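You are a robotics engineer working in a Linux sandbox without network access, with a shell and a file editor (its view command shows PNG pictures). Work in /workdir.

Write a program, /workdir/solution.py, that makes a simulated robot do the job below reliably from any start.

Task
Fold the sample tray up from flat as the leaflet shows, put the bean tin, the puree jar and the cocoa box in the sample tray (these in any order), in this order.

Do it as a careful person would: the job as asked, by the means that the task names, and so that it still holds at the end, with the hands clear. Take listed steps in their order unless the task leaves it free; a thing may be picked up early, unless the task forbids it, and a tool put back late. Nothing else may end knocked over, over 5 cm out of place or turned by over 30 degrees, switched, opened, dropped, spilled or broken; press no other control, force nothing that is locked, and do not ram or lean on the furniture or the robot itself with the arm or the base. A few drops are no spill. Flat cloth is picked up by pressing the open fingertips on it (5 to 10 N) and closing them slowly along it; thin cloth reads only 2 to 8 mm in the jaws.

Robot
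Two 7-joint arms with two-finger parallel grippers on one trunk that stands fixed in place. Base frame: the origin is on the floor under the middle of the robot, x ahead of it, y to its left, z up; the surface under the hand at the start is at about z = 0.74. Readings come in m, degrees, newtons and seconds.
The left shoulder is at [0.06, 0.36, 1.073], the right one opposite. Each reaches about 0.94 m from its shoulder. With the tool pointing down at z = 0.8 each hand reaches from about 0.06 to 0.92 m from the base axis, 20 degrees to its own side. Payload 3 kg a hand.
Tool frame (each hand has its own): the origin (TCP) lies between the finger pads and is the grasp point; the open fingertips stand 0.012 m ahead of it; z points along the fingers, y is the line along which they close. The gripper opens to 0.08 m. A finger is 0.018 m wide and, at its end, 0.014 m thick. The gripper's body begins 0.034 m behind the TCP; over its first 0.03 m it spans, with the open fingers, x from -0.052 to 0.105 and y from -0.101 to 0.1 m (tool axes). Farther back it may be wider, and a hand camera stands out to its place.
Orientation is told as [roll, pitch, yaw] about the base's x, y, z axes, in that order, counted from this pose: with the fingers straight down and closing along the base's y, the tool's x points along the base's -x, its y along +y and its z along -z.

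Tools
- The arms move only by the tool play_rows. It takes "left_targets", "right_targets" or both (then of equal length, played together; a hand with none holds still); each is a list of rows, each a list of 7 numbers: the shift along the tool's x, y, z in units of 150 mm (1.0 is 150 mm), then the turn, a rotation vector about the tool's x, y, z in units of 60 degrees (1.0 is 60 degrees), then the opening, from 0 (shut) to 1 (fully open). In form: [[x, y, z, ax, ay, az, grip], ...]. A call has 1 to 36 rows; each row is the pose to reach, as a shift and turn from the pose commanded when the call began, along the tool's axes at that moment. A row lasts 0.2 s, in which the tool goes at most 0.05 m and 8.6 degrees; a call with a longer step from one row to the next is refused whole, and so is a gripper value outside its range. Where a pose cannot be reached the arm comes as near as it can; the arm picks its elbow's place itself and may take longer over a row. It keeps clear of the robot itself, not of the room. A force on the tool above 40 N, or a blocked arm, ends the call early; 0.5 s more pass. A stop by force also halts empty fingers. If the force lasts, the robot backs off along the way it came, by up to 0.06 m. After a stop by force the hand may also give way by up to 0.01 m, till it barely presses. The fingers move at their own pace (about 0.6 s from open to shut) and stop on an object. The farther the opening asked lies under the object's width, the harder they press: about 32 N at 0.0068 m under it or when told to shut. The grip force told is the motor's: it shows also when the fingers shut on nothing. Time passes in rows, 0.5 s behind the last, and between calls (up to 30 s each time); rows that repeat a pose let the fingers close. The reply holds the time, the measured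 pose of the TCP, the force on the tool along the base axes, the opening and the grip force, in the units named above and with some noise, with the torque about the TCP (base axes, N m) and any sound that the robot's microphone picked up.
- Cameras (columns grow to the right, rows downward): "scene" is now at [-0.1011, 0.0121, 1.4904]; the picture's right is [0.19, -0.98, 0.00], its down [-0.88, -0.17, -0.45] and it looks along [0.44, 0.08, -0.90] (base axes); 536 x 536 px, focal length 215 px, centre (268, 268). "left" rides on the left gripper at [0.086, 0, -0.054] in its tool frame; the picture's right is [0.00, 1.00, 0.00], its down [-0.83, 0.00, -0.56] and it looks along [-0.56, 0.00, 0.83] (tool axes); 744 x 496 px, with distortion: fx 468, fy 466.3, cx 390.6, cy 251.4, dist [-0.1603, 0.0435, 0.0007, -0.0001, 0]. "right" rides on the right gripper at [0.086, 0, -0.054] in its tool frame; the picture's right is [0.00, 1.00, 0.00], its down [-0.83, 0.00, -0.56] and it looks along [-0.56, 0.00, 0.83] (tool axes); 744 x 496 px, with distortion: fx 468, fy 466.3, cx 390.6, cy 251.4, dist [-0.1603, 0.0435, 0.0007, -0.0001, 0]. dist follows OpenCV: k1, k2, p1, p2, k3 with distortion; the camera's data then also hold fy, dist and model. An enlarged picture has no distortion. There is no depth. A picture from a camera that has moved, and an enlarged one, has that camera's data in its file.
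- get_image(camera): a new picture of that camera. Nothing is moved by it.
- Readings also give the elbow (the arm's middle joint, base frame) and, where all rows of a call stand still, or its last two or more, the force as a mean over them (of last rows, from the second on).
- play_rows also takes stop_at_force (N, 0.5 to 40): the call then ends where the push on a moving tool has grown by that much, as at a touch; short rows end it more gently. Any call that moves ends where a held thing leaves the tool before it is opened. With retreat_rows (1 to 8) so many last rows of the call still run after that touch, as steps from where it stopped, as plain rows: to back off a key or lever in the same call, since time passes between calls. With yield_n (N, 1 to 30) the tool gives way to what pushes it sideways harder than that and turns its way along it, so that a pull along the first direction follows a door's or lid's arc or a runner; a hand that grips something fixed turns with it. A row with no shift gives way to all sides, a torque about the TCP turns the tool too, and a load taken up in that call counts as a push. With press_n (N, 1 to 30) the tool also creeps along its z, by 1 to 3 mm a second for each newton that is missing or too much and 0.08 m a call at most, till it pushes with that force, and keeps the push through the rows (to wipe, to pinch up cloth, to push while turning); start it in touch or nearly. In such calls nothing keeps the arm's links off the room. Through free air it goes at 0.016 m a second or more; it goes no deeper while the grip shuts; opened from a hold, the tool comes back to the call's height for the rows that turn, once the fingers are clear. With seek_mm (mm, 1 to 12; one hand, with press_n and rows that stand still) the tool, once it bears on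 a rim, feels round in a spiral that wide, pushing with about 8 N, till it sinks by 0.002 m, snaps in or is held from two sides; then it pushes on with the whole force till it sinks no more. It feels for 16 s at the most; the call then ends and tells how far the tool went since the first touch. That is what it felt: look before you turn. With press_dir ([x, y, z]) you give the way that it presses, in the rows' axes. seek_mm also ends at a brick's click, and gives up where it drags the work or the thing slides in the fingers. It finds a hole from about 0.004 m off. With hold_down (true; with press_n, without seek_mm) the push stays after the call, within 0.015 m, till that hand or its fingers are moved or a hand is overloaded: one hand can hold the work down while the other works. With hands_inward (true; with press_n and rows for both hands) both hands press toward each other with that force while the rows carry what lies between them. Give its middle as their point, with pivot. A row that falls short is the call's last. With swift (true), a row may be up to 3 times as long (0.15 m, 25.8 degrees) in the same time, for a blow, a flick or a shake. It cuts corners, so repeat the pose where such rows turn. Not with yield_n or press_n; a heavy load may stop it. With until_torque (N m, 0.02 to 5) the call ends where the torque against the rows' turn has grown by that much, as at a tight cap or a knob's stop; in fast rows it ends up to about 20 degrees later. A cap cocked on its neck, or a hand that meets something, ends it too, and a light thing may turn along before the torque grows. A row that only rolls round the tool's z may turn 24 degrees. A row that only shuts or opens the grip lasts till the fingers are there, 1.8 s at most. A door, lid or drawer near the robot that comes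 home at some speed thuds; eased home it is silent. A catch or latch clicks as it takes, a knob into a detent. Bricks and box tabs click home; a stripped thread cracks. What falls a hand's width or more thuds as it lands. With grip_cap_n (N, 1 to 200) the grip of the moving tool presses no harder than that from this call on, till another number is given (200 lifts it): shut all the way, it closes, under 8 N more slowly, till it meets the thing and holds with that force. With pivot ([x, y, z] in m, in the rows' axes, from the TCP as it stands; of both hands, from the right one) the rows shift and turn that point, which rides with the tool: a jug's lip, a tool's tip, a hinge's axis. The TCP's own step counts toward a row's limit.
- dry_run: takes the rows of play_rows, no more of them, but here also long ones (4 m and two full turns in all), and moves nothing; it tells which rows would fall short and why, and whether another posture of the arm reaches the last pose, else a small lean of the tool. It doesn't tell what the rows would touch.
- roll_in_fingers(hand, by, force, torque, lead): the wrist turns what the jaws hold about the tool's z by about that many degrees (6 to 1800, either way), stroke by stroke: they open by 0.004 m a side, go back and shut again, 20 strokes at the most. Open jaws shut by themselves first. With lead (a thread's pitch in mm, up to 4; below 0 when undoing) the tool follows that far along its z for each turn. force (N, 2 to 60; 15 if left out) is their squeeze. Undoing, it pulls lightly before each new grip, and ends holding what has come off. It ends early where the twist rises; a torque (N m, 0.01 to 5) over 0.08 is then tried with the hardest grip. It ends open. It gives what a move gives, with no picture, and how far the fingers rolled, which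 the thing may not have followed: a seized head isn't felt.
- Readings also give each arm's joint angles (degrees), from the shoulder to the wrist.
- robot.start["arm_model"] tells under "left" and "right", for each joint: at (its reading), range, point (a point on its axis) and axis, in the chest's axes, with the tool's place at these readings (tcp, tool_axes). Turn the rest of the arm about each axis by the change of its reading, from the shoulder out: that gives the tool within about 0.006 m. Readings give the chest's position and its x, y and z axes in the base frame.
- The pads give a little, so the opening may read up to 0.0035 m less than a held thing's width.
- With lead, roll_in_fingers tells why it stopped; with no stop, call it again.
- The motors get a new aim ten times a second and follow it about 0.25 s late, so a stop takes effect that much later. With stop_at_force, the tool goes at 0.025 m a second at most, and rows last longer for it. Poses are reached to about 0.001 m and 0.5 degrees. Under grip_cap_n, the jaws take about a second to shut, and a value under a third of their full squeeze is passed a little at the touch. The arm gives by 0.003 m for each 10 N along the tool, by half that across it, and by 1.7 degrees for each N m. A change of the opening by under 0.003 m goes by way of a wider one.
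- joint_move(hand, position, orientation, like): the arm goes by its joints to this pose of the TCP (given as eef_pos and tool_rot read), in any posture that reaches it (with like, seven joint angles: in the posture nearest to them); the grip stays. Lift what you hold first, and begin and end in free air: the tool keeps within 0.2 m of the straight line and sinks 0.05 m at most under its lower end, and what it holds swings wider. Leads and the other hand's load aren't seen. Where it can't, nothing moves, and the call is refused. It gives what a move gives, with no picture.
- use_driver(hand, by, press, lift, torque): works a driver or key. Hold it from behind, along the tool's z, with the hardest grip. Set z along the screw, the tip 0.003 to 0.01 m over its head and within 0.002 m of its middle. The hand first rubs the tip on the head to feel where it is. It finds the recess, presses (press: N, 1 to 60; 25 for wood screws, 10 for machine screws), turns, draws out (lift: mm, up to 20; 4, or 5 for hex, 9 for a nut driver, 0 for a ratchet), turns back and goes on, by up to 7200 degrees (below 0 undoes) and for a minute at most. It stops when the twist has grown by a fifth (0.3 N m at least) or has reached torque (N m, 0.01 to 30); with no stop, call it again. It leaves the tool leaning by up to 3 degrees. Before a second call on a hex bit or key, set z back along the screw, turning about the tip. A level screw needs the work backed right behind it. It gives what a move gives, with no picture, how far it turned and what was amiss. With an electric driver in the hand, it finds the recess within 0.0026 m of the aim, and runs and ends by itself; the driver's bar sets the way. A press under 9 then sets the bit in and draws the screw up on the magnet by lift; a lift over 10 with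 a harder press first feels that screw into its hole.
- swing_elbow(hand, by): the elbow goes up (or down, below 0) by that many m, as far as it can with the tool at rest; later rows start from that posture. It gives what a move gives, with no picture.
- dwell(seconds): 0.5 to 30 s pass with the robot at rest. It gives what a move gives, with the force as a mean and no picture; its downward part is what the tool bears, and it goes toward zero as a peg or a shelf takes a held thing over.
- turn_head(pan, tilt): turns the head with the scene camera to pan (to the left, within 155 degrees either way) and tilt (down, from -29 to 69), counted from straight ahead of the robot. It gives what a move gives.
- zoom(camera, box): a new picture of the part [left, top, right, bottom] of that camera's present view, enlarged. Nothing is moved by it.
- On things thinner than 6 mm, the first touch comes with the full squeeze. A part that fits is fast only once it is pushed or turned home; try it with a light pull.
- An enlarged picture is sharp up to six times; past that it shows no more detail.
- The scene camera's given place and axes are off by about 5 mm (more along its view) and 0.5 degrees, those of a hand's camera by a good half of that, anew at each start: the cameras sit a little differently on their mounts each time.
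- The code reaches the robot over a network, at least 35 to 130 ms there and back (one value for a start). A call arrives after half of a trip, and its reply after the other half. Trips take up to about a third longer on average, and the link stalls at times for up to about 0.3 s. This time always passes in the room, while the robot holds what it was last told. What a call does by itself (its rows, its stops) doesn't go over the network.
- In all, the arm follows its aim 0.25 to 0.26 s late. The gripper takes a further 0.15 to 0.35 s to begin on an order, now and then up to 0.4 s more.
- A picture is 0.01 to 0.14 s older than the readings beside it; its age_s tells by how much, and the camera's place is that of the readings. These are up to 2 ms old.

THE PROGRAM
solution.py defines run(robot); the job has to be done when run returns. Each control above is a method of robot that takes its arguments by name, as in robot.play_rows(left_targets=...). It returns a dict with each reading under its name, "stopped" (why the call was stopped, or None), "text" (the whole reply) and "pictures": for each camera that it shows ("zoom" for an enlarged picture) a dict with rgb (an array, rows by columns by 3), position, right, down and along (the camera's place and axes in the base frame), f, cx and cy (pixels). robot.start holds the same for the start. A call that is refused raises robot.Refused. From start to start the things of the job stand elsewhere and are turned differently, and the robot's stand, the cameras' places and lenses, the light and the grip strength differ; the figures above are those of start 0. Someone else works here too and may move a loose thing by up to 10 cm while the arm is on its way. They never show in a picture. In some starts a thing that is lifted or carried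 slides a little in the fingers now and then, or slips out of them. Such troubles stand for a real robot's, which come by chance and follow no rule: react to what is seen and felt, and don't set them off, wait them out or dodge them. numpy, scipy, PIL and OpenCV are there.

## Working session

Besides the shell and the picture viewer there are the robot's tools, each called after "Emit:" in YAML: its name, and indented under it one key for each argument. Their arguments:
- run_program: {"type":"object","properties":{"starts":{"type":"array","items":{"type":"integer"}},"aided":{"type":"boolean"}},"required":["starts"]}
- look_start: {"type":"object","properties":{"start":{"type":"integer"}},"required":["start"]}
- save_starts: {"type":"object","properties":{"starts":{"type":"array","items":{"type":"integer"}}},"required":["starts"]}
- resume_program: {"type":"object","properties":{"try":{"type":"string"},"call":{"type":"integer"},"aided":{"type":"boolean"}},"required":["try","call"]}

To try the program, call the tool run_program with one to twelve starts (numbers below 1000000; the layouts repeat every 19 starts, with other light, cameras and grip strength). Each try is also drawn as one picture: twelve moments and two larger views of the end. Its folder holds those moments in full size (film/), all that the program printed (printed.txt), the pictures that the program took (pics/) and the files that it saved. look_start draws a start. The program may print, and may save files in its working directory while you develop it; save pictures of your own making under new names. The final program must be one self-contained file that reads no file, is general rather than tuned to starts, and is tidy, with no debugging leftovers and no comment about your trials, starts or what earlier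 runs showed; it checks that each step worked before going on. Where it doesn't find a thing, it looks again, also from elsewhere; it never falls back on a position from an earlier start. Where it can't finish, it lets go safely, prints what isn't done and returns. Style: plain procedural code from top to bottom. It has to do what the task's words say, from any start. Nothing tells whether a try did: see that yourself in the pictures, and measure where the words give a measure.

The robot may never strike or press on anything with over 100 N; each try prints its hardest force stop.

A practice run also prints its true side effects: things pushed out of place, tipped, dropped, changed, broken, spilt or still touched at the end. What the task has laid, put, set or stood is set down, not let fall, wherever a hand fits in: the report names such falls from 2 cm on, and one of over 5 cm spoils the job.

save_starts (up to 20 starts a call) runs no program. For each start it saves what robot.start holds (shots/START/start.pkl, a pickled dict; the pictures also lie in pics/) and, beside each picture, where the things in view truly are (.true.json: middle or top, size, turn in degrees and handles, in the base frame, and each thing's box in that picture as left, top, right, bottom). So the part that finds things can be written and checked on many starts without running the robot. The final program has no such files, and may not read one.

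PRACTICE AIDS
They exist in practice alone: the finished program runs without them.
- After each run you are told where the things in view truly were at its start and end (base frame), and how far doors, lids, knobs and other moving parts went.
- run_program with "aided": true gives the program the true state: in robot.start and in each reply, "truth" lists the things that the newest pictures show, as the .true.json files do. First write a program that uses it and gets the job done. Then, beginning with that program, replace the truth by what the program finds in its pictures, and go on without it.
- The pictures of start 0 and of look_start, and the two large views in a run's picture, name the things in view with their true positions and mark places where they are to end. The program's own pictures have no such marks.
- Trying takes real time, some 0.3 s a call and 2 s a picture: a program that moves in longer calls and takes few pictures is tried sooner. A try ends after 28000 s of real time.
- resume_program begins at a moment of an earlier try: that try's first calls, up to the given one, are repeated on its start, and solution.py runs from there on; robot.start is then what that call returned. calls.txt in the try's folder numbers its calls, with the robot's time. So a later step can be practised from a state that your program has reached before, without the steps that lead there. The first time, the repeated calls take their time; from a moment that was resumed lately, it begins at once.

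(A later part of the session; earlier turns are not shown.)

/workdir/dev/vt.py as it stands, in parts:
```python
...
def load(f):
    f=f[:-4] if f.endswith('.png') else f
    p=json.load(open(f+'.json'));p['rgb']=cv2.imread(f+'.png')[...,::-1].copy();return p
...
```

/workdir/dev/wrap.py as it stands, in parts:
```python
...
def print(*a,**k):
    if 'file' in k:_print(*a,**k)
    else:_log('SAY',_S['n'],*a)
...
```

```bash
cd /workdir; sed -n 420,640p src/d_job.py
```

```text
                crease_ear(bot, hand, ear[0], next_peak(bot, ear))
        inspect(bot)
    return all(bot.folds[ear] >= 81 for ear in ears)


def roll_end(bot, hand, holder):
    """Lift an end's inner wall, push the outer wall up with it, and roll it over the ears between the fingers."""
    end = SIDES[hand]

    def finger(y, z, grip):
        """The lower edge of the inner finger's back at y, z."""
        return end_pose(bot, hand, y + FINGER + 40 * grip, z, grip)

    def slanted(y, z, grip, roll):
        """The outer fingertip at y, z, and the inner one higher."""
        return pose_in(bot.tray, 0, end * (y - 40 * grip * cos(roll)), z + 40 * grip * sin(roll), 0, grip,
                       roll=-end * roll)

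    slope = bot.folds["outer", end] + bot.folds["inner", end]
    first = finger(FLAP_EDGE + 11, 6 if slope < 25 else 12, 0) if slope < 85 else slanted(225, 38, 0.5, 35)
    travel(bot, {holder: over_walls(bot, holder), hand: first})
    if slope < 25:
        lift_panel(bot, hand, holder, np.array([0, -end, 0]), FLAP_EDGE)
    else:
        hold_tray(bot, holder)
    if 25 <= slope < 85:
        play(bot, {hand: [finger(166 + 42 * cos(angle), 42 * sin(angle), 0) for angle in range(20, 81, 5)]}, 5, 0)
    if slope < 85:
        play(bot, {hand: [finger(173, 40, grip) for grip in np.linspace(0, 1, 15)]}, rest=3)
        arc = [finger(END_CREASE + 77 * cos(angle), 1.5 + 77 * sin(angle), 1) for angle in range(33, 130, 3)]
        play(bot, {hand: arc + [finger(52, 55, 1), finger(50, 35, 1)]}, 5, 0)
        closing = zip((30, 26, 24, 23, 22, 22, 22), (0.9, 0.8, 0.68, 0.55, 0.42, 0.3, 0.22))
        play(bot, {hand: [end_pose(bot, hand, 104, z, grip) for z, grip in closing]}, rest=0)
    else:
        # An inner wall that has been bent before is too limp to pull the outer one up; the outer finger does that.
        play(bot, {hand: [slanted(130, 38, 0.5, 35), slanted(108, 38, 0.5, 35), slanted(108, 22, 0.5, 20)]}, 3, 0)
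        closing = zip((109, 110, 111, 112), (0.45, 0.39, 0.31, 0.22), (15, 10, 5, 0))
        play(bot, {hand: [slanted(y, 22, grip, roll) for y, grip, roll in closing]}, rest=0)


def pinch_end(bot, hand):
    """Squeeze the end wall's leaves together, and correct the tray's place by where they are felt."""
    insist(bot, {hand: [end_pose(bot, hand, END_WALL, 22, 0.2)]}, 4, 3)
    for newtons in (10, 20, 35):
        insist(bot, {hand: [end_pose(bot, hand, END_WALL, 22, 0)]}, rest=8, grip_cap_n=newtons)
        if finger_gap(bot, hand) < 6.8:
            break
    if not 4 < finger_gap(bot, hand) < 16:
        raise Trouble("the end wall is not folded between the fingers")
    for _ in range(4):
        push = force(bot, hand)[1] - SIDES[hand] * 1.0
        if abs(push) < 1.5:
            return
        bot.tray = np.array([*to_world(bot.tray, (0, np.clip(push / 2.5, -3, 3))), bot.tray[2]])
        insist(bot, {hand: [end_pose(bot, hand, END_WALL, 22, 0)]}, 1, 4)


def press_tabs(bot, hand):
    """Hold the end wall's leaves so that the tabs stand over the slots, and press its top down with the palm."""
    for gap, lean in ((4.2, 2), (5, 2), (3.5, 1), (5.6, 3), (4.2, 4), (6.2, 2)):
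        pinch_end(bot, hand)
        # The fingers just lay the inner wall against the ears: a hard grip or lean would take up the palm's push.
        y, z, grip = END_WALL, 14.5, gap / 80
        insist(bot, {hand: [end_pose(bot, hand, y - 1, 22, 0.13), end_pose(bot, hand, y - 1, 16.5, 0.13)]}, 2, 3)
        insist(bot, {hand: [end_pose(bot, hand, y, 16.5, grip)]}, rest=8, grip_cap_n=12)
        for _ in range(12):
            if bot.clicks >= 2:
                break
            insist(bot, {hand: [end_pose(bot, hand, y, z, grip)]}, 0.5, 2)
            _, outward, upward = force(bot, hand) * (1, SIDES[hand], 1)
            y += np.clip((outward - lean) / 8, -0.4, 0.8)
            z -= np.clip((31 - upward) / 7, -1, 1.8)
        insist(bot, {hand: [end_pose(bot, hand, y, measured(bot, hand)[0][2] + 0.5, grip)]}, 2, 2)
        if bot.clicks >= 2:
            return


def close_end(bot, hand, holder):
    """One go at the double wall at a hand's end. True if it then stands by itself, locked by its tabs."""
    end = SIDES[hand]
    outer, inner = ("outer", end), ("inner", end)
    if outer in bot.loose:
        make_room(bot)
        inspect(bot)
    elif fold_ears(bot, hand, holder):
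        bot.loose = [crease for crease in bot.loose if crease not in ((NEAR, end), (FAR, end))] + [outer, inner]
    else:
        return False
    if bot.folds[outer] < 78:
        bot.clicks = 0
    if bot.clicks < 2:
        roll_end(bot, hand, holder)
        press_tabs(bot, hand)
        let_go(bot)
        inspect(bot)
    if bot.folds[outer] < 78:
        return False
    bot.loose = bot.loose[:-2]
    bot.folds.update({outer: 90, inner: 180, (NEAR, end): 90, (FAR, end): 90})
    return True


# ---------------------------------------------------------------- packing

def look_inside(bot):
    """Note where things stand in the tray."""
    view = inspect(bot)
    inside = distance_to_area(grid(PLAN_XS, PLAN_YS, 0), bot.tray, -55, 55, -90, 90) < 0
    found = {name: find_thing(name, [view], inside) for name in THINGS}
    bot.packed = {name: frame for name, frame in found.items() if frame is not None}


def footprint(name, frame):
    """Points at the middle and round the rim of a thing."""
    thing, angles = THINGS[name], np.arange(0, 360, 22.5)
    rim = np.stack([cos(angles), sin(angles)], -1)
    if thing.length != thing.width:
        rim /= abs(rim).max(axis=1, keepdims=True)
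    return to_world(frame, np.vstack([rim, [0, 0]]) * (thing.width / 2, thing.length / 2))


def free_place(bot, name, hand):
    """A frame in the tray for a held thing: near its usual place, with room for it and for the fingers."""
    thing = THINGS[name]
    gripped = finger_gap(bot, hand) / 2
    across, fingers = (thing.length + thing.width) / 2 - gripped, gripped + 9 + FINGER
    taken = [to_frame(bot.tray, footprint(other, frame)) for other, frame in bot.packed.items()]
    usual_turn = 0 if across > gripped + 8 else -90 * SIDES[hand]

    def score(place):
        corners = to_world(place, [(across, gripped), (-across, gripped), (9, fingers), (-9, fingers),
                                   (across, -gripped), (-across, -gripped), (9, -fingers), (-9, -fingers)])
        gaps = [7, ((63, 98) - abs(corners)).min()]
        for points in taken:
            gaps.append(distance_to_area(points, place, -across, across, -gripped, gripped).min())
            gaps.append(distance_to_area(points, place, -9, 9, -fingers, fingers).min())
        return min(gaps) - 0.03 * np.hypot(place[0], place[1] - thing.place) - (place[2] != usual_turn)

    x, y, turn = max(((x, y, turn) for x in range(-36, 37, 6) for y in range(-72, 73, 3)
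                      for turn in (0, -90 * SIDES[hand])), key=score)
    return (*to_world(bot.tray, (x, y)), bot.tray[2] + turn)


def pack(bot, name):
    """One go at standing a thing in the tray. True if it is then seen there."""
    look_inside(bot)
    if name in bot.packed:
        return True
    survey(bot)
    if name not in bot.things:
        raise Trouble(f"the {name} is not found")
    hand = hand_for(bot.things[name])
    if lean_for(bot.things[name]):
        put_aside(bot, name, [bot.tray, bot.tray])
        return False
    grasp(bot, name, hand)
    move_thing(bot, name, hand, free_place(bot, name, hand))
    look_inside(bot)
    return name in bot.packed


# ---------------------------------------------------------------- the job

def keep_trying(bot, words, step, *arguments):
    """Repeat a step until it has worked, letting go after each mishap. False if it never does."""
    for _ in range(9):
        try:
            let_go(bot)
            if step(bot, *arguments):
                return True
        except (Trouble, bot.robot.Refused) as trouble:
            print(f"Trying to {words}: {trouble}.")
    print(f"Could not {words}.")
    return False


def get_bearings(bot):
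    survey(bot)
    return True


def centre_blank(bot):
    bring_blank(bot, folding_spots(bot.table)[2:])
    return True


def clear_hands(bot):
    park(bot)
    return True


def fold_tray(bot):
    return (keep_trying(bot, "find the blank", get_bearings)
            and keep_trying(bot, "raise the near long wall", raise_long_wall, NEAR)
            and keep_trying(bot, "raise the far long wall", raise_long_wall, FAR)
            and keep_trying(bot, "bring the blank within reach of both hands", centre_blank)
            and keep_trying(bot, "fold the right ears", fold_ears, "right", "left")
            and keep_trying(bot, "fold the left ears", fold_ears, "left", "right")
            and keep_trying(bot, "lock the right end wall", close_end, "right", "left")
            and keep_trying(bot, "lock the left end wall", close_end, "left", "right"))


def run(robot):
    bot = SimpleNamespace(robot=robot, reading=robot.start, aim={}, origin={}, clicks=0, head=None, table=None,
                          tray=np.zeros(3), folds=dict(FLAT), loose=[NEAR, FAR], peaks={},
                          things={}, packed={})
    for hand in SIDES:
        bot.aim[hand] = np.array([0, 0, 0, 0, 0, 0, 1.0])
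        take_measured_pose(bot, hand)
    folded = fold_tray(bot)
    if folded:
        for name in THINGS:
            keep_trying(bot, f"put the {name} in the tray", pack, name)
    keep_trying(bot, "clear the hands", clear_hands)
    undone = ["folding the tray"] * (not folded) + [f"packing the {name}" for name in THINGS if name not in bot.packed]
    print(f"Not done: {', '.join(undone)}." if undone else "The tray is folded, and all three things stand in it.")
```

```bash
cd /workdir; cat src/b_vision.py; for f in dev/b.sh dev/r5.py dev/s.sh dev/v.sh dev/c.sh dev/ed.py; do echo "--- $f"; cat $f; done; ls dev
```

```text
# ---------------------------------------------------------------- pictures

def project(view, points):
    ray = (points - view.position) @ view.axes.T
    return view.centre + view.f * ray[..., :2] / np.maximum(ray[..., 2:], 1.0)


def unproject(view, pixel, z):
    ray = np.append((pixel - view.centre) / view.f, 1) @ view.axes
    return view.position + ray * (z - view.position[2]) / min(ray[2], -1e-3)


def in_picture(view, points):
    pixels = project(view, points)
    return bool((pixels > 0).all() and (pixels < view.bright.shape[::-1]).all())


def sample(view, image, points):
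    """An image's values where a grid of points shows in it; zero outside the picture."""
    pixels = project(view, points).astype(np.float32)
    return cv2.remap(np.asarray(image, np.float32), pixels[..., 0], pixels[..., 1], cv2.INTER_LINEAR)


def prepare(picture):
    """A picture free of distortion, with colours relative to the table's, and its camera."""
    rgb, f = np.ascontiguousarray(picture["rgb"]), picture["f"]
    centre = np.array([picture["cx"], picture["cy"]]) - 0.5
    if picture.get("dist") is not None:
        lens = np.array([[f, 0, centre[0]], [0, picture["fy"], centre[1]], [0, 0, 1]])
        f = 0.92 * f
        ideal = np.array([[f, 0, centre[0]], [0, f, centre[1]], [0, 0, 1]])
        rgb = cv2.undistort(rgb, lens, np.array(picture["dist"], float), None, ideal)
    view = SimpleNamespace(position=np.array(picture["position"]) * 1000 - TABLE_TOP, f=f, centre=centre,
                           axes=np.array([picture[name] for name in ("right", "down", "along")]))
    rgb = cv2.GaussianBlur(rgb.astype(np.float32), (0, 0), 0.7)
    seen = sample(view, rgb, grid(np.arange(300, 800, 5), np.arange(-600, 600, 5), 0)).reshape(-1, 3)
    pale = seen[(seen[:, 0] > 0.85 * seen[:, 1]) & (seen[:, 0] < 1.3 * seen[:, 1]) & (seen[:, 1] > 30)]
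    if len(pale) < 20:
        raise Trouble("the table is not in the picture")
    view.colour = rgb / np.median(pale[pale[:, 1] >= np.median(pale[:, 1])], axis=0)
    view.bright = view.colour.mean(axis=2)
    red = (view.colour[..., 0] + 0.02) / (view.colour[..., 1] + 0.02)
    blue = (view.colour[..., 2] + 0.02) / (view.colour[..., 1] + 0.02)
    view.teal = (red < 0.68) & (blue > 0.9) & (blue < 1.5)
    view.orange = (red > 1.15) & (red - 1 > 0.7 * (1 - blue)) & (blue < 1.15)
    view.purple = (red > 1.22) & (blue > 1.3)
    view.cream = (abs(red - 1) < 0.09) & (abs(blue - 1) < 0.09) & (view.bright > 0.45)
    return view


def covered(view, evidence, panels):
    """The sum of the evidence within the outline that convex panels have in a picture."""
    canvas = np.zeros(evidence.shape, np.uint8)
    for panel in panels:
        corners = np.round(np.clip(project(view, panel), -4000, 4000) * 16).astype(np.int32)
        cv2.fillConvexPoly(canvas, cv2.convexHull(corners), 1, shift=4)
    return cv2.mean(evidence, canvas)[0] * cv2.countNonZero(canvas)


def climb(score, start, steps, moves=None):
    """The values that score best, by a pattern search with shrinking steps."""
    values = np.array(start, float)
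    moves = np.eye(len(values)) if moves is None else moves
    best = score(values)
    for step in steps:
        for _ in range(12):
            before = best
            for change in np.vstack([moves, -moves]) * step:
                trial = score(values + change)
                if trial > best:
                    values, best = values + change, trial
            if best == before:
                break
    return values


def blobs(mask, least):
    """The outlines of a mask's connected parts, largest first."""
    outlines = cv2.findContours(mask.astype(np.uint8), cv2.RETR_EXTERNAL, cv2.CHAIN_APPROX_NONE)[0]
    return sorted((o for o in outlines if cv2.contourArea(o) >= least), key=cv2.contourArea, reverse=True)


def filled(shape, outline):
    return cv2.fillPoly(np.zeros(shape, np.uint8), [outline], 1)


# ---------------------------------------------------------------- finding the tray, the table and the things

PLAN_STEP = 2
PLAN_XS, PLAN_YS = np.arange(150, 1100, PLAN_STEP), np.arange(-800, 800, PLAN_STEP)


def plan_point(column, row):
    return np.stack([PLAN_XS[0] + PLAN_STEP * row, PLAN_YS[0] + PLAN_STEP * column], -1)


def within(region, point):
    row, column = np.round((point[:2] - plan_point(0, 0)) / PLAN_STEP).astype(int)
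    return 0 <= row < region.shape[0] and 0 <= column < region.shape[1] and bool(region[row, column])


def angles_to_try(crease):
    if crease in EARS:
        return range(-28, 101, 4)
    if crease in (NEAR, FAR):
        return range(0, 125, 4)
    return range(0, 91, 10) if crease[0] == "outer" else range(0, 181, 15)


def fit_tray(view, guess, folds, loose=(), close=False):
    """The tray's frame and the angles of its loose creases that explain a picture best, or None."""
    teal = view.teal.astype(np.float32)
    evidence = teal - (~view.teal & (view.bright > 0.3) & (view.colour[..., 2] < 1.15 * view.colour[..., 0]))
    # The card's brown cut edges are redder than its face and darker than the table.
    ridges = cv2.morphologyEx(view.colour[..., 0] - view.colour[..., 2], cv2.MORPH_TOPHAT, np.ones((9, 9)))
    on_table = cv2.dilate(view.teal.astype(np.uint8), np.ones((7, 7))) == 0
    ridges = np.maximum(ridges, on_table * cv2.morphologyEx(view.colour[..., 2], cv2.MORPH_BLACKHAT, np.ones((9, 9))))
    ridges = cv2.GaussianBlur(np.clip(ridges / 0.15 - 0.15, 0, 1), (0, 0), 1.5)
    least, most = ([angles_to_try(crease)[k] for crease in loose] for k in (0, -1))

    def state(values):
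        return values[:3] * (1, 1, 0.5), {**folds, **dict(zip(loose, np.clip(values[3:], least, most)))}

    def total(image, values):
        frame, angles = state(values)
        return covered(view, image, [to_world(frame, panel) for panel in tray_panels(angles)])

    def score(values):
        frame, angles = state(values)
        lines = sample(view, ridges, to_world(frame, tray_lines(angles))[None]).sum() if close else 0
        # An ear counts as folded only if its edge shows there.
        return total(evidence, values) + 25 * lines - 150 * sum(angles[ear] > 45 for ear in EARS)

    def scan(values, creases):
        trials = np.array(list(product(*map(angles_to_try, creases))))
        candidates = np.tile(values, (len(trials), 1))
        candidates[:, [3 + loose.index(crease) for crease in creases]] = trials
        return max([values, *candidates], key=score)

    values = np.array([guess[0], guess[1], 2 * guess[2]] + [folds[crease] for crease in loose], float)
    moves = np.eye(len(values))
    groups = [[("outer", end), ("inner", end)] for end in ENDS if ("outer", end) in loose]
    for creases in groups:
        values = scan(values, creases)
    groups += [[crease] for crease in loose if crease in (NEAR, FAR, *EARS)]
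    values = climb(score, values, (16, 8, 4, 2, 1), moves[:3])
    # The base may also shift under its walls while their tops stay where they are.
    shear = np.array([1, 0, 0] + [crease if crease in (NEAR, FAR) else 0 for crease in loose])
    for _ in range(2 if loose else 0):
        for creases in groups:
            values = scan(values, creases)
        values = max((values + shear * shift for shift in range(-12, 13, 2)), key=score)
        values = climb(score, values, (2, 1, 0.5), np.vstack([moves, shear]))
    area = total(np.ones_like(teal), values)
    if total(teal, values) > 0.45 * area and total(view.cream.astype(np.float32), values) < 0.2 * area:
        return state(values)
    return None


def find_tray(view, folds):
    """The tray's frame from a wide picture, or None."""
    teal = sample(view, view.teal, grid(PLAN_XS, PLAN_YS, 0)) > 0.5
    teal[:, abs(PLAN_YS) > 560] = False
    fits = []
    for outline in blobs(cv2.morphologyEx(teal.astype(np.uint8), cv2.MORPH_CLOSE, np.ones((3, 3))), 2500)[:3]:
        rows, columns = np.nonzero(filled(teal.shape, cv2.convexHull(outline)))
        points = plan_point(columns, rows)
        along = np.linalg.eigh(np.cov(points.T))[1][:, 1]
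        guess = (*points.mean(axis=0), wrap(np.degrees(np.arctan2(along[1], along[0])) - 90, 180))
        fits.append(fit_tray(view, guess, folds))
    return min((fit[0] for fit in fits if fit), key=lambda frame: np.hypot(frame[0], frame[1]), default=None)


def find_table(view, tray):
    """The table's outline and bare parts, a frame on its near edge, and the depth up to the leaflet."""
    plan = grid(PLAN_XS, PLAN_YS, 0)
    cream = (sample(view, view.cream, plan) > 0.5).astype(np.uint8)
    blank = np.minimum(distance_to_area(plan, tray, -123, 123, -165, 165),
                       distance_to_area(plan, tray, -66, 66, -225, 225))
    solid = cv2.morphologyEx(cream, cv2.MORPH_OPEN, np.ones((9, 9)))
    parts = [o for o in blobs(solid, 1500) if blank[filled(cream.shape, o) > 0].min() < 40]
    if not parts:
        raise Trouble("the table is not found")
    # The near edge is the line that most of the border lies on; the arms and the blank hide parts of it.
    shown = cv2.fillPoly(np.zeros_like(cream), parts, 1)
    columns = np.flatnonzero((abs(PLAN_YS) < 450) & shown.any(axis=0))
    border = plan_point(columns, shown.argmax(axis=0)[columns])
    edge = max((np.array([x, 0, yaw]) for x in range(150, 600, 2) for yaw in np.arange(-10, 10.1, 0.5)),
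               key=lambda line: np.maximum(5 - abs(to_frame(line, border)[:, 0]), 0).sum())
    top = filled(cream.shape, cv2.convexHull(np.vstack(parts))) & (to_frame(edge, plan)[..., 0] > 0)
    drawings = (sample(view, view.teal, plan) > 0.5) & (blank > 15) & (cv2.erode(top, np.ones((15, 15))) > 0)
    drawings = to_frame(edge, plan[cv2.morphologyEx(drawings.astype(np.uint8), cv2.MORPH_OPEN, np.ones((7, 7))) > 0])
    drawings = drawings[drawings[:, 0] > 250]
    if len(drawings) < 200:
        raise Trouble("the leaflet is not found")
    lowest = drawings[drawings[:, 0] < drawings[:, 0].min() + 130]
    return SimpleNamespace(top=top, edge=edge, bare=top & (cream | (blank < 15)), depth=drawings[:, 0].min() - 58,
                           leaflet=(lowest[:, 1].min() - 25, lowest[:, 1].max() + 25))


def find_tin(view, region):
    """The tin shows a darker disc in a bright ring."""
    image = sample(view, view.colour[..., 2], grid(PLAN_XS, PLAN_YS, THINGS["bean tin"].height))
    widened = cv2.dilate(image, cv2.getStructuringElement(cv2.MORPH_CROSS, (3, 3)))
    x, y = np.meshgrid(*[np.arange(-14, 15) * PLAN_STEP] * 2)
    radius, sector = np.hypot(x, y), np.round(np.arctan2(y, x) * 4 / np.pi) % 8

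    def mean(values, part):
        return cv2.filter2D(values, -1, (part / part.sum()).astype(np.float32))

    ring, disc = abs(radius - 21.5) < 1.5, abs(radius - 14.5) < 2
    score = np.min([mean(widened, ring & (sector == k)) - mean(image, disc & (sector == k)) for k in range(8)], axis=0)
    score = np.maximum(score, 0) * region * (mean(image, radius < 17) < 1.0)
    row, column = np.unravel_index(cv2.GaussianBlur(score, (0, 0), 1).argmax(), score.shape)
    return np.array([*plan_point(column, row), 0.0]), score[row, column] / 0.45


def find_jar(view, region):
    """The jar shows its purple lid."""
    purple = sample(view, view.purple, grid(PLAN_XS, PLAN_YS, THINGS["puree jar"].height - 6)) * region > 0.5
    for outline in blobs(purple, 100)[:1]:
        hull = cv2.moments(cv2.convexHull(outline))
        share = hull["m00"] * PLAN_STEP ** 2 / 1900
        return np.array([*plan_point(hull["m10"] / hull["m00"], hull["m01"] / hull["m00"]), 0.0]), min(share, 1 / share)
    return None, 0.0


def find_box(view, region):
    """The box is orange but for its lettering and a label low on its side; its length is its frame's y."""
    box = THINGS["cocoa box"]
    top, foot = (rectangle(-box.width / 2, box.width / 2, -box.length / 2, box.length / 2, z) for z in (box.height, 0))
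    found = (None, 0.0)
    # Glare and lettering leave holes in the top.
    solid = cv2.fillPoly(np.zeros(view.orange.shape, np.uint8), blobs(view.orange, 100), 1)
    for outline in blobs(cv2.morphologyEx(solid, cv2.MORPH_OPEN, np.ones((5, 5))), 150):
        hull = filled(view.orange.shape, cv2.convexHull(outline)).astype(np.float32)
        middle = unproject(view, outline[:, 0].mean(axis=0), 0.7 * box.height)
        area = hull.sum() * (np.linalg.norm(middle - view.position) / view.f) ** 2
        if not (within(region, middle) and 1000 < area < 8000):
            continue
        ones, inside, missing = np.ones_like(hull), 1.2 * hull - 0.2, 1 - hull

        def score(frame):
            return (covered(view, inside, [to_world(frame, np.vstack([top, foot]))])
                    - covered(view, missing, [to_world(frame, top)]))

        frame = max((climb(score, (*middle[:2], yaw), (8, 4, 2, 1, 0.5)) for yaw in (-60, 0, 60)), key=score)
        lid, body = [to_world(frame, top)], [to_world(frame, np.vstack([top, foot]))]
        match = min(covered(view, hull, lid) / max(covered(view, ones, lid), 1), covered(view, hull, body) / hull.sum())
        if in_picture(view, body[0]) and match ** 2 > found[1]:
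            found = (frame, match ** 2)
    return found


def find_thing(name, views, region):
    """A thing's frame from the picture that shows it best, or None."""
    finder = {"bean tin": find_tin, "puree jar": find_jar, "cocoa box": find_box}[name]
    frame, match = max((finder(view, region) for view in views), key=lambda found: found[1])
    return frame if match > 0.55 else None


--- dev/b.sh
#!/bin/bash
# b.sh [final | extra.py [state.pkl]]
cd /workdir; cat src/a_head.py src/b_vision.py src/c_motion.py src/d_job.py > solution.py
if [ "$1" != final ]; then cat dev/wrap.py >> solution.py
 if [ -n "$2" ]; then python3 -c "
import sys,base64,zlib;print('import base64,zlib;STATE=_pk.loads(zlib.decompress(base64.b64decode(%r)))'%base64.b64encode(zlib.compress(open(sys.argv[1],'rb').read())))" $2 >> solution.py; fi
 if [ -n "$1" ]; then cat $1 >> solution.py; fi; fi
python3 -m py_compile solution.py
--- dev/r5.py
def peek(bot,tag=''):
    bot.robot.get_image(camera='scene');_log('PEEK',tag,_true())
def setup(robot,dy,grips):
    bot=_resume(robot,STATE)
    bot.tray=np.array([*to_world(bot.tray,(0,dy)),bot.tray[2]])
    for h,g in zip(SIDES,grips):
        take_measured_pose(bot,h);bot.aim[h][6]=g
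    return bot
def tabpos(bot,hand='right',cams=('scene','right')):
    for n in('outer wall','wall top','inner wall'):_S['T'].pop(f'sample tray {hand} {n}',None)
    for c in cams:bot.robot.get_image(camera=c)
    a,b,c=[_S['T'].get(f'sample tray {hand} {n}',{}).get('now',np.nan) for n in('outer wall','wall top','inner wall')]
    y=106+57*cos(a)+4.5*cos(a+b)+55.5*cos(a+b+c);z=1.5+57*sin(a)+4.5*sin(a+b)+55.5*sin(a+b+c)
    _log('TAB',np.array([a,b,c]),'y%.2f z%.2f'%(y,z))
--- dev/s.sh
#!/bin/bash
# s.sh n : brief of the last n runs
cd /workdir; for r in $(ls -d runs/* | tail -${1:-1}); do echo "== $r $(grep -c 'DONE crease_long' $r/log.txt) walls; press $(grep -cE ' insist<(press_tabs|pinch_end)' $r/log.txt); $(grep '^END' $r/log.txt)"; grep -E "^(SAY|CRASH)|its limit|blocked|out of reach|Error|^  File|thud|TILT" $r/log.txt | grep -vE "^RAISE|^SAY.*(its limit|left the tool)" | sed -E 's/ \(the readings.*//; s/F passed its limit at/STOP/; s/Trying to //' | cut -c1-${C:-170} | head -${H:-14}; grep '^INSIDE' $r/log.txt | tail -1;  grep '^INSPECT' $r/log.txt | tail -1 | sed 's/.*TRUE//'; done
--- dev/v.sh
#!/bin/bash
# v.sh : calls of the last run, short
cd /workdir; r=$(ls -d runs/* | tail -1); grep -vE "get_image|zoom|travel<|${X:-zzz}" $r/log.txt | sed -E 's/ j-?[0-9]+,-?[0-9]+$//; s/insist<//; s/ \((left|right) hand\)//; s/; the commanded pose is now the measured one//; s/F changed by as much as was asked/touch/' | cut -c1-${C:-140}
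--- dev/c.sh
#!/bin/bash
# c.sh run lo hi : calls of a run
awk -v a=$2 -v b=$3 '/^#/{n=substr($1,2)+0; if(n>=a&&n<=b)print}' /workdir/runs/$1*/log.txt | sed -E 's/ \((left|right) hand\)//; s/; the commanded pose is now the measured one//; s/F changed by as much as was asked/touch/; s/<(close_end|raise_long_wall|fold_ears|bring_blank)//; s/insist<//' | grep -vE "${X:-zzz}" | cut -c1-${C:-150}
--- dev/ed.py
import re
A,B,C,D=['/workdir/src/'+n+'.py' for n in('a_head','b_vision','c_motion','d_job')]
def sub(f,a,b):
    s=open(f).read();assert s.count(a)==1,(s.count(a),f,a);open(f,'w').write(s.replace(a,b))
def fn(f,name,new):
    s=open(f).read();m=re.search(r'^def %s\(.*?(?=^def |^# -----|^[A-Z_]+ = |\Z)'%name,s,re.S|re.M);assert m,name
    open(f,'w').write(s[:m.start()]+(new.strip('\n')+'\n\n\n' if new else '')+s[m.end():])
b.sh
c.sh
e1.py
e10.py
e11.py
e12.py
e12b.py
e13.py
e14.py
e2.py
e3.py
e4.py
e5.py
e6.py
e7.py
e8.py
e9.py
ed.py
f2.py
fold.py
l.sh
lib.py
lifts.py
mk.sh
mont.py
press.py
r1.py
r2.py
r3.py
r4.py
r5.py
rect.py
s.sh
show.sh
t.sh
v.sh
vt.py
wrap.py
x1.py
```

```bash
cd /workdir; cat dev/wrap.py; ls runs | tail -14; X='get_image|zoom|travel<' dev/c.sh 055_start38 285 322
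```

```text
# ---- dev wrapper
import sys as _sys, pickle as _pk, traceback as _tb, time as _time
_T0=_time.strftime('%H:%M:%S');_LOG=open('log.txt','w');_S={'n':0,'T':{},'bot':None}
def _log(*a): print(' '.join(str(np.round(x,1).tolist() if isinstance(x,(np.ndarray,float)) else x) for x in a).replace(', ',' '),file=_LOG,flush=True)
class _Proxy:
    def __init__(s,r): s._r=r;s.start=r.start;s.Refused=r.Refused
    def __getattr__(s,name):
        def f(**k):
            fr=_sys._getframe(1);st=[]
            while fr and fr.f_code.co_name!='run':
                if 'bot' in fr.f_locals:_S['bot']=fr.f_locals['bot']
                st.append(fr.f_code.co_name);fr=fr.f_back
            b=_S['bot'];r=getattr(s._r,name)(**k);_S['n']+=1;m=[f"#{_S['n']}",'<'.join([x for x in st if x not in('play','look','w')][:2])]
            t=r.get('truth')
            if t:
                for x in (t['things'] if isinstance(t,dict) else t):_S['T'][x['name']]=x
            if name in('play_rows','dwell'):
                o=SimpleNamespace(reading=r,tray=b.tray)
                for h in SIDES:
                    if h+'_targets' in k or name=='dwell':m+=[h[0],to_frame(b.tray,measured(o,h)[0]),'F',force(o,h),'g%.1f'%finger_gap(o,h)]
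                m+=[l.replace('the force on the tool','F').replace('(the readings are from after the stop); the commanded pose is now the measured one','').split('; the commanded pose now')[0][:200] for l in r['text'].split('\n') if not l.startswith(('t:','left_','right_','chest','head','left joints','right joints','stops so far'))]
                m.append('t%.0f'%r['t'])
                m.append('j%.0f,%.0f'%(r['left_joint angles'][2],r['right_joint angles'][2]))
            elif name in('swing_elbow','joint_move'):m+=[name,k['hand'],np.array(r[k['hand']+'_joint angles']),r['stopped']]
            else:m+=[name,k.get('camera','')]
            _log(*m);return r
        return f
def _true():
    T=_S['T']
    if 'sample tray' not in T:return ''
    t=T['sample tray'];sh=lambda n:''.join(w[0] for w in n.split()[2:])
    return 'TRUE '+str([round(t['centre'][0]*1e3),round(t['centre'][1]*1e3),t['yaw']%180-90])+' '+' '.join(f"{sh(n)}={t['now']:.0f}" for n,t in sorted(T.items()) if abs(t.get('now',0))>1.5)
def _after(name,fn):
    g=globals()[name]
    def w(*a,**k):
        try:r=g(*a,**k)
        except Exception as e:_log('RAISE',name,e);raise
        fn(r,*a);return r
    globals()[name]=w
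def _err(n,f):
    t=_S['T'].get(n)
    return n.split()[1]+' '+('NONE' if f is None else str(np.round(f).astype(int).tolist())+('' if not t else ' e%.0f,%.0f'%(f[0]-t['centre'][0]*1e3,f[1]-t['centre'][1]*1e3)+(',%.0f'%wrap(f[2]-t['yaw']+90,180) if n=='cocoa box' else '')+(' TILT%.0f'%t['tilt'] if t['tilt']>3 else '')))
def _save(b): _pk.dump({k:v for k,v in vars(b).items() if k not in('robot','reading','table')}|{'table':b.table and {k:(np.packbits(v>0) if k in('top','bare') else v) for k,v in vars(b.table).items()}},open(f"state{_S['n']}.pkl",'wb'))
_after('survey',lambda r,b:(_log('SURVEY',_S['n'],b.tray,*[_err(n,f) for n,f in b.things.items()],'edge',b.table.edge,float(b.table.depth))))
_after('inspect',lambda r,b,*a:(_log('INSPECT',_S['n'],b.tray,[round(float(b.folds[k])) for k in b.loose],_true()),_save(b)))
_after('grasp',lambda r,b,n,h,*a:_log('GRASP',_S['n'],_err(n,b.things[n]),h,'yaw',float(b.aim[h][3]),'gap',finger_gap(b,h)))
for _n in('slide','drag','crease_long_wall','roll_end','press_tabs','move_thing'):_after(_n,lambda r,*a,_n=_n:_log('DONE',_n,_S['n'],r))
_after('look_inside',lambda r,b:_log('INSIDE',*[_err(n,f) for n,f in b.packed.items()]))
_print=print
def print(*a,**k):
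    if 'file' in k:_print(*a,**k)
    else:_log('SAY',_S['n'],*a)
_run=run
def run(robot):
    try:
        (globals().get('main') or _run)(_Proxy(robot))
    except Exception:_log('CRASH',_tb.format_exc())
    _log('END',_S['n'],'cpu',_time.process_time(),'wall',_time.strftime('%H:%M:%S'),'from',_T0)
def _resume(robot,st):
    b=SimpleNamespace(**st);b.robot=robot;b.reading=robot.start if 'left_eef_pos' in robot.start else None
    b.aim={h:(np.insert(a,5,0) if len(a)==6 else a) for h,a in b.aim.items()}
    t=dict(b.table)
    for k in('top','bare'):t[k]=np.unpackbits(t[k])[:len(PLAN_XS)*len(PLAN_YS)].reshape(len(PLAN_XS),-1)
    b.table=SimpleNamespace(**t);_S['bot']=b
    return b
053_start25
054_start25
055_start22
055_start25
055_start38
055_start39
055_start42
055_start45
055_start48
055_start49
055_start51
055_start52
055_start55
055_start56
#285 bear_down<hold_tray l [3.0 69.2 11.5] F [0.2 5.4 22.2] g0.7 t565 j16,14
#286 lift_panel<roll_end r [1.0 -242.0 1.8] F [0.8 -0.1 0.1] g0.0 t566 j16,15
#287 meet_edge<lift_panel r [0.9 -242.0 1.7] F [0.4 -0.2 -0.7] g0.0 t567 j16,15
#288 meet_edge<lift_panel r [0.5 -241.8 0.7] F [0.2 0.3 -0.7] g0.0 t569 j16,14
#289 meet_edge<lift_panel r [0.3 -240.7 1.0] F [-0.1 -0.2 1.0] g0.0 t570 j16,15
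#290 meet_edge<lift_panel r [0.2 -239.8 0.2] F [0.3 -1.5 0.7] g0.0 t571 j16,14
#291 meet_edge<lift_panel r [0.2 -239.8 0.2] F [0.1 -1.3 0.2] g0.0 t572 j16,14
#292 meet_edge<lift_panel r [0.2 -239.5 0.2] F [0.1 -3.2 2.8] g0.0 t573 j16,14
#293 meet_edge<lift_panel r [0.2 -239.5 0.2] F [-0.8 -2.4 2.6] g0.0 t574 j16,14
#294 meet_edge<lift_panel r [-0.1 -237.5 0.3] F [-0.2 -0.9 2.3] g0.0 t576 j16,14
#295 meet_edge<lift_panel r [0.6 -237.0 0.5] F [-0.9 -0.1 -0.4] g0.0 t577 j16,15
#296 meet_edge<lift_panel r [0.3 -236.2 0.6] F [0.7 -1.1 -0.3] g0.0 t578 j16,15
#297 meet_edge<lift_panel r [0.3 -236.2 0.6] F [0.0 -2.4 1.0] g0.0 t579 j16,15
#298 meet_edge<lift_panel r [0.3 -236.0 0.7] F [0.9 -3.3 0.5] g0.0 t580 j16,15
#299 meet_edge<lift_panel r [0.2 -235.8 0.7] F [0.2 -5.9 0.5] g0.0 t581 j16,14
#300 lift_panel<roll_end r [-0.5 -184.7 46.9] F [0.8 -0.8 -0.1] g0.0 t588 j16,28
#301 roll_end r [-0.9 -226.4 39.4] F [-1.6 -1.2 1.9] g79.8 t593 j16,26
#302 roll_end r [-0.3 -105.0 49.2] F [0.2 -0.1 0.5] g79.9 t600 j16,31
#303 roll_end r [0.3 -104.4 34.7] F [1.0 -0.5 0.6] g79.9 t602 j16,28
#304 roll_end r [-0.6 -104.3 21.3] F [0.5 0.0 0.6] g17.7 t605 j16,25
#305 pinch_end r [-0.2 -103.2 21.8] F [-0.8 -0.2 1.0] g15.6 t606 j16,25
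#306 pinch_end r [-0.2 -103.5 21.6] F [-2.5 -0.0 -0.2] g1.9 t609 j16,25
#307 let_go<keep_trying r [-0.4 -103.6 21.6] F [0.8 -0.5 0.2] g79.9 t612 j16,25
#308 let_go<keep_trying r [-1.0 -103.3 75.0] F [-0.8 0.4 0.2] g79.9 t613 j16,35
```

```bash
cd /workdir; grep -vE "^#" runs/055_start51/log.txt | cut -c1-220 | head -50; echo; grep -vE "^#" runs/055_start22/log.txt | cut -c1-220 | tail -45 | head -30
```

```text
SURVEY 7 [708.2 123.3 -32.1] box [638 -413 -101] e15,7,0 tin [626 418 0] e12,10 jar [732 -262 0] e18,7 edge [410.0 0.0 0.5] 429.3
SURVEY 11 [708.2 123.3 -32.1] box [638 -413 -101] e15,7,0 tin [626 418 0] e12,10 jar [731 -262 0] e17,7 edge [410.0 0.0 0.5] 429.3
DONE slide 36 None
SURVEY 44 [596.9 24.1 -5.6] box [639 -413 -101] e16,7,0 tin [626 418 0] e12,10 jar [732 -262 0] e18,7 edge [410.0 0.0 0.5] 429.3
DONE slide 55 None
SURVEY 62 [580.8 4.0 -1.5] box [639 -413 -102] e16,7,-1 tin [626 418 0] e12,10 jar [732 -262 0] e18,7 edge [410.0 0.0 0.5] 429.3
INSPECT 65 [566.8 -2.5 -1.5] [0 0] TRUE [567 -3 -2.0] 
DONE crease_long_wall 93 None
INSPECT 97 [571.6 -2.1 -0.8] [90 0] TRUE [572 -3 -1.0] fw=88 lfe=-10 rfe=-10
SURVEY 103 [587.2 3.8 -0.4] box [639 -413 -102] e16,7,-1 tin [626 418 0] e12,10 jar [732 -262 0] e18,7 edge [410.0 0.0 0.5] 429.3
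INSPECT 106 [571.7 -2.2 -0.6] [89 0] TRUE [572 -3 -1.0] fw=88 lfe=-10 rfe=-10
DONE drag 113 None
SURVEY 120 [588.5 8.0 0.1] box [639 -413 -102] e16,7,-1 tin [626 418 0] e12,10 jar [731 -262 0] e17,7 edge [410.0 0.0 0.5] 429.3
INSPECT 123 [575.0 1.0 0.1] [90 0] TRUE [575 0 0.0] fw=88 lfe=-10 rfe=-10
DONE drag 130 None
SURVEY 136 [592.6 8.8 0.2] box [639 -413 -102] e16,7,-1 tin [626 418 0] e12,10 jar [731 -262 0] e17,7 edge [410.0 0.0 0.5] 429.3
INSPECT 139 [576.1 1.3 0.2] [88 0] TRUE [577 0 0.0] fw=88 lfe=-10 rfe=-10
DONE drag 146 None
SURVEY 152 [591.7 9.0 0.5] box [638 -415 -105] e15,5,-4 tin [626 418 0] e12,10 jar [731 -262 0] e17,7 edge [410.0 0.0 0.5] 429.3
INSPECT 155 [575.7 1.5 0.7] [88 0] TRUE [576 0 1.0] fw=88 lfe=-10 rfe=-10
DONE drag 162 None
SURVEY 168 [590.2 9.8 0.9] box [639 -413 -102] e16,7,-1 tin [626 418 0] e12,10 jar [731 -262 0] e17,7 edge [410.0 0.0 0.5] 429.3
INSPECT 171 [574.7 1.3 0.4] [89 1] TRUE [576 0 0.0] fw=88 lfe=-10 rfe=-10
DONE drag 179 None
SURVEY 185 [588.1 6.5 0.6] box [638 -413 -101] e15,7,0 tin [626 418 0] e12,10 jar [732 -262 0] e18,7 edge [410.0 0.0 0.5] 429.3
INSPECT 188 [572.1 1.0 0.4] [90 1] TRUE [573 0 0.0] fw=88 lfe=-10 rfe=-10
DONE drag 195 None
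SAY 195 Trying to raise the far long wall: the blank could not be slid to a free spot.
SURVEY 201 [588.2 8.1 0.8] box [639 -413 -102] e16,7,-0 tin [626 418 0] e12,10 jar [731 -262 0] e17,7 edge [410.0 0.0 0.5] 429.3
INSPECT 204 [572.2 1.1 0.6] [88 0] TRUE [573 0 0.0] fw=88 lfe=-10 rfe=-10
DONE drag 211 None
SURVEY 217 [587.9 9.8 0.7] box [639 -413 -102] e16,7,-1 tin [626 418 0] e12,10 jar [731 -262 0] e17,7 edge [410.0 0.0 0.5] 429.3
INSPECT 220 [570.9 1.3 0.7] [88 2] TRUE [572 0 1.0] fw=88 lfe=-10 rfe=-10
DONE drag 227 None
SURVEY 233 [587.9 9.9 0.7] box [639 -413 -102] e16,7,-1 tin [626 418 0] e12,10 jar [731 -262 0] e17,7 edge [410.0 0.0 0.5] 429.3
INSPECT 236 [571.9 1.9 0.7] [88 0] TRUE [572 0 1.0] fw=88 lfe=-10 rfe=-10
DONE drag 243 None
SURVEY 249 [588.1 7.4 0.8] box [639 -413 -102] e16,7,-1 tin [626 418 0] e12,10 jar [731 -262 0] e17,7 edge [410.0 0.0 0.5] 429.3
INSPECT 252 [570.6 1.4 0.5] [88 0] TRUE [571 0 0.0] fw=88 lfe=-10 rfe=-10
DONE drag 259 None
SURVEY 265 [589.0 8.5 1.2] box [639 -413 -102] e16,7,-1 tin [626 418 0] e12,10 jar [731 -262 0] e17,7 edge [410.0 0.0 0.5] 429.3
INSPECT 268 [572.0 1.5 0.4] [88 0] TRUE [572 0 0.0] fw=88 lfe=-10 rfe=-10
DONE drag 275 None
SURVEY 281 [588.7 9.2 0.9] box [639 -413 -102] e16,7,-1 tin [626 418 0] e12,10 jar [731 -262 0] e17,7 edge [410.0 0.0 0.5] 429.3
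INSPECT 284 [570.7 1.7 0.9] [90 0] TRUE [572 1 1.0] fw=88 lfe=-10 rfe=-10
DONE drag 291 None
SAY 291 Trying to raise the far long wall: the blank could not be slid to a free spot.
SURVEY 297 [589.1 9.7 1.0] box [638 -413 -101] e15,7,0 tin [626 418 0] e12,10 jar [731 -262 0] e17,7 edge [410.0 0.0 0.5] 429.3
INSPECT 300 [572.1 2.2 1.0] [88 0] TRUE [573 1 1.0] fw=88 lfe=-10 rfe=-10
DONE drag 307 None

RAISE grasp the table is not in the picture
SAY 554 Trying to put the puree jar in the tray: the table is not in the picture.
INSPECT 558 [437.9 2.8 0.3] [88 88] TRUE [436 5 0.0] bw=88 fw=87 lbe=90 lfe=90 liw=92 low=90 lwt=87 rbe=90 rfe=90 riw=92 row=90 rwt=87
INSIDE box [441 -1 -91] e3,-3,-1 tin [440 58 0] e2,-2
SURVEY 564 [437.9 2.8 0.3] jar [914 368 0] e578,888 edge [250.0 0.0 0.0] 422.0
RAISE grasp the table is not in the picture
SAY 568 Trying to put the puree jar in the tray: the table is not in the picture.
INSPECT 572 [438.9 2.8 0.3] [85 89] TRUE [436 5 0.0] bw=88 fw=87 lbe=90 lfe=90 liw=92 low=90 lwt=87 rbe=90 rfe=90 riw=92 row=90 rwt=87
INSIDE box [440 -2 -89] e2,-4,1 tin [440 58 0] e2,-2
SURVEY 579 [438.9 2.8 0.3] jar [914 367 0] e578,887 edge [250.0 0.0 0.0] 422.0
RAISE grasp the table is not in the picture
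SAY 582 Trying to put the puree jar in the tray: the table is not in the picture.
INSPECT 585 [444.9 1.8 0.3] [79 96] TRUE [436 5 0.0] bw=88 fw=87 lbe=90 lfe=90 liw=92 low=90 lwt=87 rbe=90 rfe=90 riw=92 row=90 rwt=87
INSIDE box [440 -2 -90] e2,-4,0 tin [440 58 0] e2,-2
SURVEY 592 [444.9 1.8 0.3] jar [910 367 0] e574,887 edge [250.0 0.0 0.0] 422.0
RAISE grasp the table is not in the picture
SAY 596 Trying to put the puree jar in the tray: the table is not in the picture.
INSPECT 600 [442.4 1.8 0.3] [82 94] TRUE [436 5 0.0] bw=88 fw=87 lbe=90 lfe=90 liw=92 low=90 lwt=87 rbe=90 rfe=90 riw=92 row=90 rwt=87
INSIDE box [440 -1 -90] e2,-3,0 tin [440 58 0] e2,-2
SURVEY 606 [442.4 1.8 0.3] jar [914 368 0] e578,888 edge [250.0 0.0 0.0] 422.0
RAISE grasp the table is not in the picture
SAY 610 Trying to put the puree jar in the tray: the table is not in the picture.
INSPECT 614 [438.4 2.3 -0.2] [86 88] TRUE [436 5 0.0] bw=88 fw=87 lbe=90 lfe=90 liw=92 low=90 lwt=87 rbe=90 rfe=90 riw=92 row=90 rwt=87
INSIDE box [440 -2 -90] e2,-4,0 tin [440 58 0] e2,-2
SURVEY 621 [438.4 2.3 -0.2] jar [914 368 0] e578,888 edge [250.0 0.0 0.0] 422.0
RAISE grasp the table is not in the picture
SAY 625 Trying to put the puree jar in the tray: the table is not in the picture.
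INSPECT 628 [438.4 1.8 -0.2] [86 88] TRUE [436 5 0.0] bw=88 fw=87 lbe=90 lfe=90 liw=92 low=90 lwt=87 rbe=90 rfe=90 riw=92 row=90 rwt=87
INSIDE box [440 -2 -90] e2,-4,0 tin [440 58 0] e2,-2
SURVEY 635 [438.4 1.8 -0.2] jar [910 366 0] e574,886 edge [250.0 0.0 0.0] 422.0
```

```bash
cd /workdir; grep -vE "^#" runs/055_start22/log.txt | cut -c1-200 | grep -E "SURVEY|GRASP|move_thing|SAY" | head -30; ls runs/055_start22/pics | awk 'NR>0' | grep -E "^(55[0-4]|54[5-9])"; for i in $(seq 0 18); do python3 - <<E
import json,glob
for f in glob.glob('/workdir/shots/$i/**/*scene*.true.json',recursive=True)[:1]:
    d=json.load(open(f)); d=d['things'] if isinstance(d,dict) else d
    print($i,[(t['name'][:6],[round(v*1e3) for v in t['centre'][:2]],round(t['yaw'])) for t in d if t['name'] in('sample tray','bean tin','puree jar','cocoa box','leaflet') ])
E
done
```

```text
SURVEY 7 [465.9 -223.7 10.3] box [513 79 36] e-4,5,0 tin [346 464 0] e-2,-1 jar [303 -209 0] e0,7 edge [250.0 0.0 0.0] 422.0
SURVEY 11 [465.9 -223.7 10.3] box [512 78 35] e-5,4,-1 tin [346 464 0] e-2,-1 jar [911 367 0] e608,583 edge [250.0 0.0 0.0] 422.0
GRASP 17 box [521 74 -144] e2,1,0 left yaw 36.0 gap 50.9
DONE move_thing 21 None
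SURVEY 27 [465.9 -223.7 10.3] box [532 300 36] e-5,1,0 tin [346 464 0] e-2,-1 jar [304 -209 0] e1,7 edge [250.0 0.0 0.0] 422.0
GRASP 34 jar [307 -216 0] e4,-1 right yaw 0.0 gap 45.4
DONE move_thing 40 None
SURVEY 47 [465.9 -223.7 10.3] box [532 300 36] e-5,1,0 tin [346 464 0] e-2,-1 jar [914 367 0] e578,887 edge [250.0 0.0 0.0] 422.0
SAY 69 Moving the blank: stopped in row 3 (right hand): the force on the tool passed its limit at 40 N (the readings are from after the stop); the commanded pose is now the measured one.
SURVEY 75 [445.2 -132.5 6.6] box [532 300 36] e-5,1,0 tin [346 464 0] e-2,-1 jar [913 369 0] e577,889 edge [250.0 0.0 0.0] 422.0
SAY 89 Moving the blank: stopped in row 4 (right hand): the force on the tool passed its limit at 40 N (the readings are from after the stop); the commanded pose is now the measured one.
SURVEY 96 [437.0 -85.1 4.3] box [532 300 36] e-5,1,0 tin [346 464 0] e-2,-1 jar [911 368 0] e575,888 edge [250.0 0.0 0.0] 422.0
SURVEY 120 [419.2 -28.3 1.6] box [532 300 36] e-5,1,0 tin [346 464 0] e-2,-1 jar [915 367 0] e579,887 edge [250.0 0.0 0.0] 422.0
SURVEY 161 [424.9 -37.2 2.4] box [532 300 36] e-5,1,0 tin [346 464 0] e-2,-1 jar [914 369 0] e578,889 edge [250.0 0.0 0.0] 422.0
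SURVEY 178 [411.3 -2.6 1.4] box [532 300 36] e-5,1,0 tin [346 464 0] e-2,-1 jar [913 369 0] e577,889 edge [250.0 0.0 0.0] 422.0
SURVEY 222 [421.3 -8.5 0.7] box [533 300 34] e-4,1,-2 tin [346 464 0] e-2,-1 jar [915 369 0] e579,889 edge [250.0 0.0 0.0] 422.0
SURVEY 239 [407.2 6.9 0.4] box [532 300 36] e-5,1,0 tin [346 464 0] e-2,-1 jar [914 368 0] e578,888 edge [250.0 0.0 0.0] 422.0
SURVEY 282 [408.1 -4.6 -0.9] box [532 300 36] e-5,1,0 tin [346 464 0] e-2,-1 jar [915 367 0] e579,887 edge [250.0 0.0 0.0] 422.0
SURVEY 301 [437.4 12.0 -0.2] box [532 300 36] e-5,1,0 tin [346 464 0] e-2,-1 jar [914 367 0] e578,887 edge [250.0 0.0 0.0] 422.0
SURVEY 305 [437.4 12.0 -0.2] box [532 300 36] e-5,1,0 tin [346 464 0] e-2,-1 jar [910 368 0] e574,888 edge [250.0 0.0 0.0] 422.0
SURVEY 334 [439.9 4.0 -0.2] box [532 300 36] e-5,1,0 tin [346 464 0] e-2,-1 jar [915 367 0] e579,887 edge [250.0 0.0 0.0] 422.0
SURVEY 344 [439.4 3.5 0.0] box [532 300 36] e-5,1,0 tin [346 464 0] e-2,-1 jar [910 363 0] e574,883 edge [250.0 0.0 0.0] 422.0
SURVEY 375 [439.4 2.5 0.0] box [532 300 36] e-5,1,0 tin [346 464 0] e-2,-1 jar [915 369 0] e579,889 edge [250.0 0.0 0.0] 422.0
SURVEY 440 [438.4 3.6 0.3] box [532 300 36] e-5,1,0 tin [346 464 0] e-2,-1 jar [914 368 0] e578,888 edge [250.0 0.0 0.0] 422.0
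SURVEY 496 [437.9 2.3 0.3] box [532 300 36] e-5,1,0 tin [346 464 0] e-2,-1 jar [910 368 0] e574,888 edge [250.0 0.0 0.0] 422.0
GRASP 503 box [541 299 36] e2,3,0 left yaw 36.0 gap 50.8
DONE move_thing 509 None
SURVEY 523 [439.4 2.8 0.3] tin [346 464 0] e-2,-1 jar [914 368 0] e578,888 edge [250.0 0.0 0.0] 422.0
GRASP 529 tin [350 462 0] e2,1 left yaw 0.0 gap 50.4
DONE move_thing 535 None
545_zoom.json
545_zoom.png
549_left.json
549_left.png
0 [('sample', [496, 41], 84), ('bean t', [476, 354], 27), ('puree ', [576, -257], 158), ('cocoa ', [360, -274], -75)]
1 [('sample', [519, 3], -58), ('bean t', [496, 425], 161), ('puree ', [513, -305], 155), ('cocoa ', [407, -384], -166), ('leafle', [795, -48], -95)]
2 [('sample', [616, -98], -103), ('bean t', [512, 259], -135), ('puree ', [523, -284], -74), ('cocoa ', [762, -350], 106)]
3 [('sample', [467, -231], -80), ('bean t', [348, 465], 31), ('puree ', [303, -216], -17), ('cocoa ', [517, 74], -54), ('leafle', [798, 2], -93)]
4 [('sample', [573, 27], 134), ('bean t', [477, 397], -74), ('puree ', [669, -321], 1), ('cocoa ', [602, -240], -51)]
5 [('sample', [461, -65], 125), ('bean t', [463, 294], -154), ('puree ', [378, -362], 64), ('cocoa ', [490, -280], -54)]
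6 [('sample', [439, 51], -125), ('bean t', [406, 418], 130), ('puree ', [317, -173], 150), ('cocoa ', [573, -136], 43), ('leafle', [802, -25], -94)]
7 [('sample', [495, 129], -93), ('bean t', [367, 384], -105), ('puree ', [530, -154], 101), ('cocoa ', [377, -363], 157), ('leafle', [739, 73], -89)]
8 [('sample', [431, -73], 55), ('bean t', [496, 321], 160), ('puree ', [588, -433], -2), ('cocoa ', [441, -465], -84)]
9 [('sample', [358, -79], 87), ('bean t', [414, 308], -17), ('puree ', [555, -297], -79), ('cocoa ', [579, -381], 123), ('leafle', [753, -86], -92)]
10 [('sample', [526, 138], -111), ('bean t', [362, 355], 42), ('puree ', [489, -357], 104), ('cocoa ', [527, -197], 127), ('leafle', [803, 82], -85)]
11 [('sample', [428, -52], -68), ('bean t', [382, 252], 163), ('puree ', [579, -343], -89), ('cocoa ', [406, -348], -90)]
12 [('sample', [377, 101], -115), ('bean t', [361, 552], -158), ('puree ', [581, -111], 69), ('cocoa ', [552, -237], 139)]
13 [('sample', [695, 114], -122), ('bean t', [614, 408], 163), ('puree ', [714, -269], 4), ('cocoa ', [623, -420], 169)]
14 [('sample', [440, -136], -118), ('bean t', [483, 300], -62), ('puree ', [641, -202], -48), ('cocoa ', [633, -317], -119), ('leafle', [808, -40], -84)]
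15 [('sample', [690, -22], -87), ('bean t', [536, 259], 103), ('puree ', [600, -260], -75), ('cocoa ', [755, -298], -19)]
16 [('sample', [379, 25], -118), ('bean t', [603, 456], -162), ('puree ', [376, -235], -19), ('cocoa ', [467, -286], 123), ('leafle', [706, 98], -102)]
17 [('sample', [371, -18], -73), ('bean t', [483, 367], -99), ('puree ', [370, -446], -91), ('cocoa ', [625, -191], -2), ('leafle', [797, -31], -92)]
18 [('sample', [468, 157], -108), ('bean t', [628, 451], 137), ('puree ', [543, -155], -148), ('cocoa ', [580, -276], 145), ('leafle', [873, -17], -86)]
```

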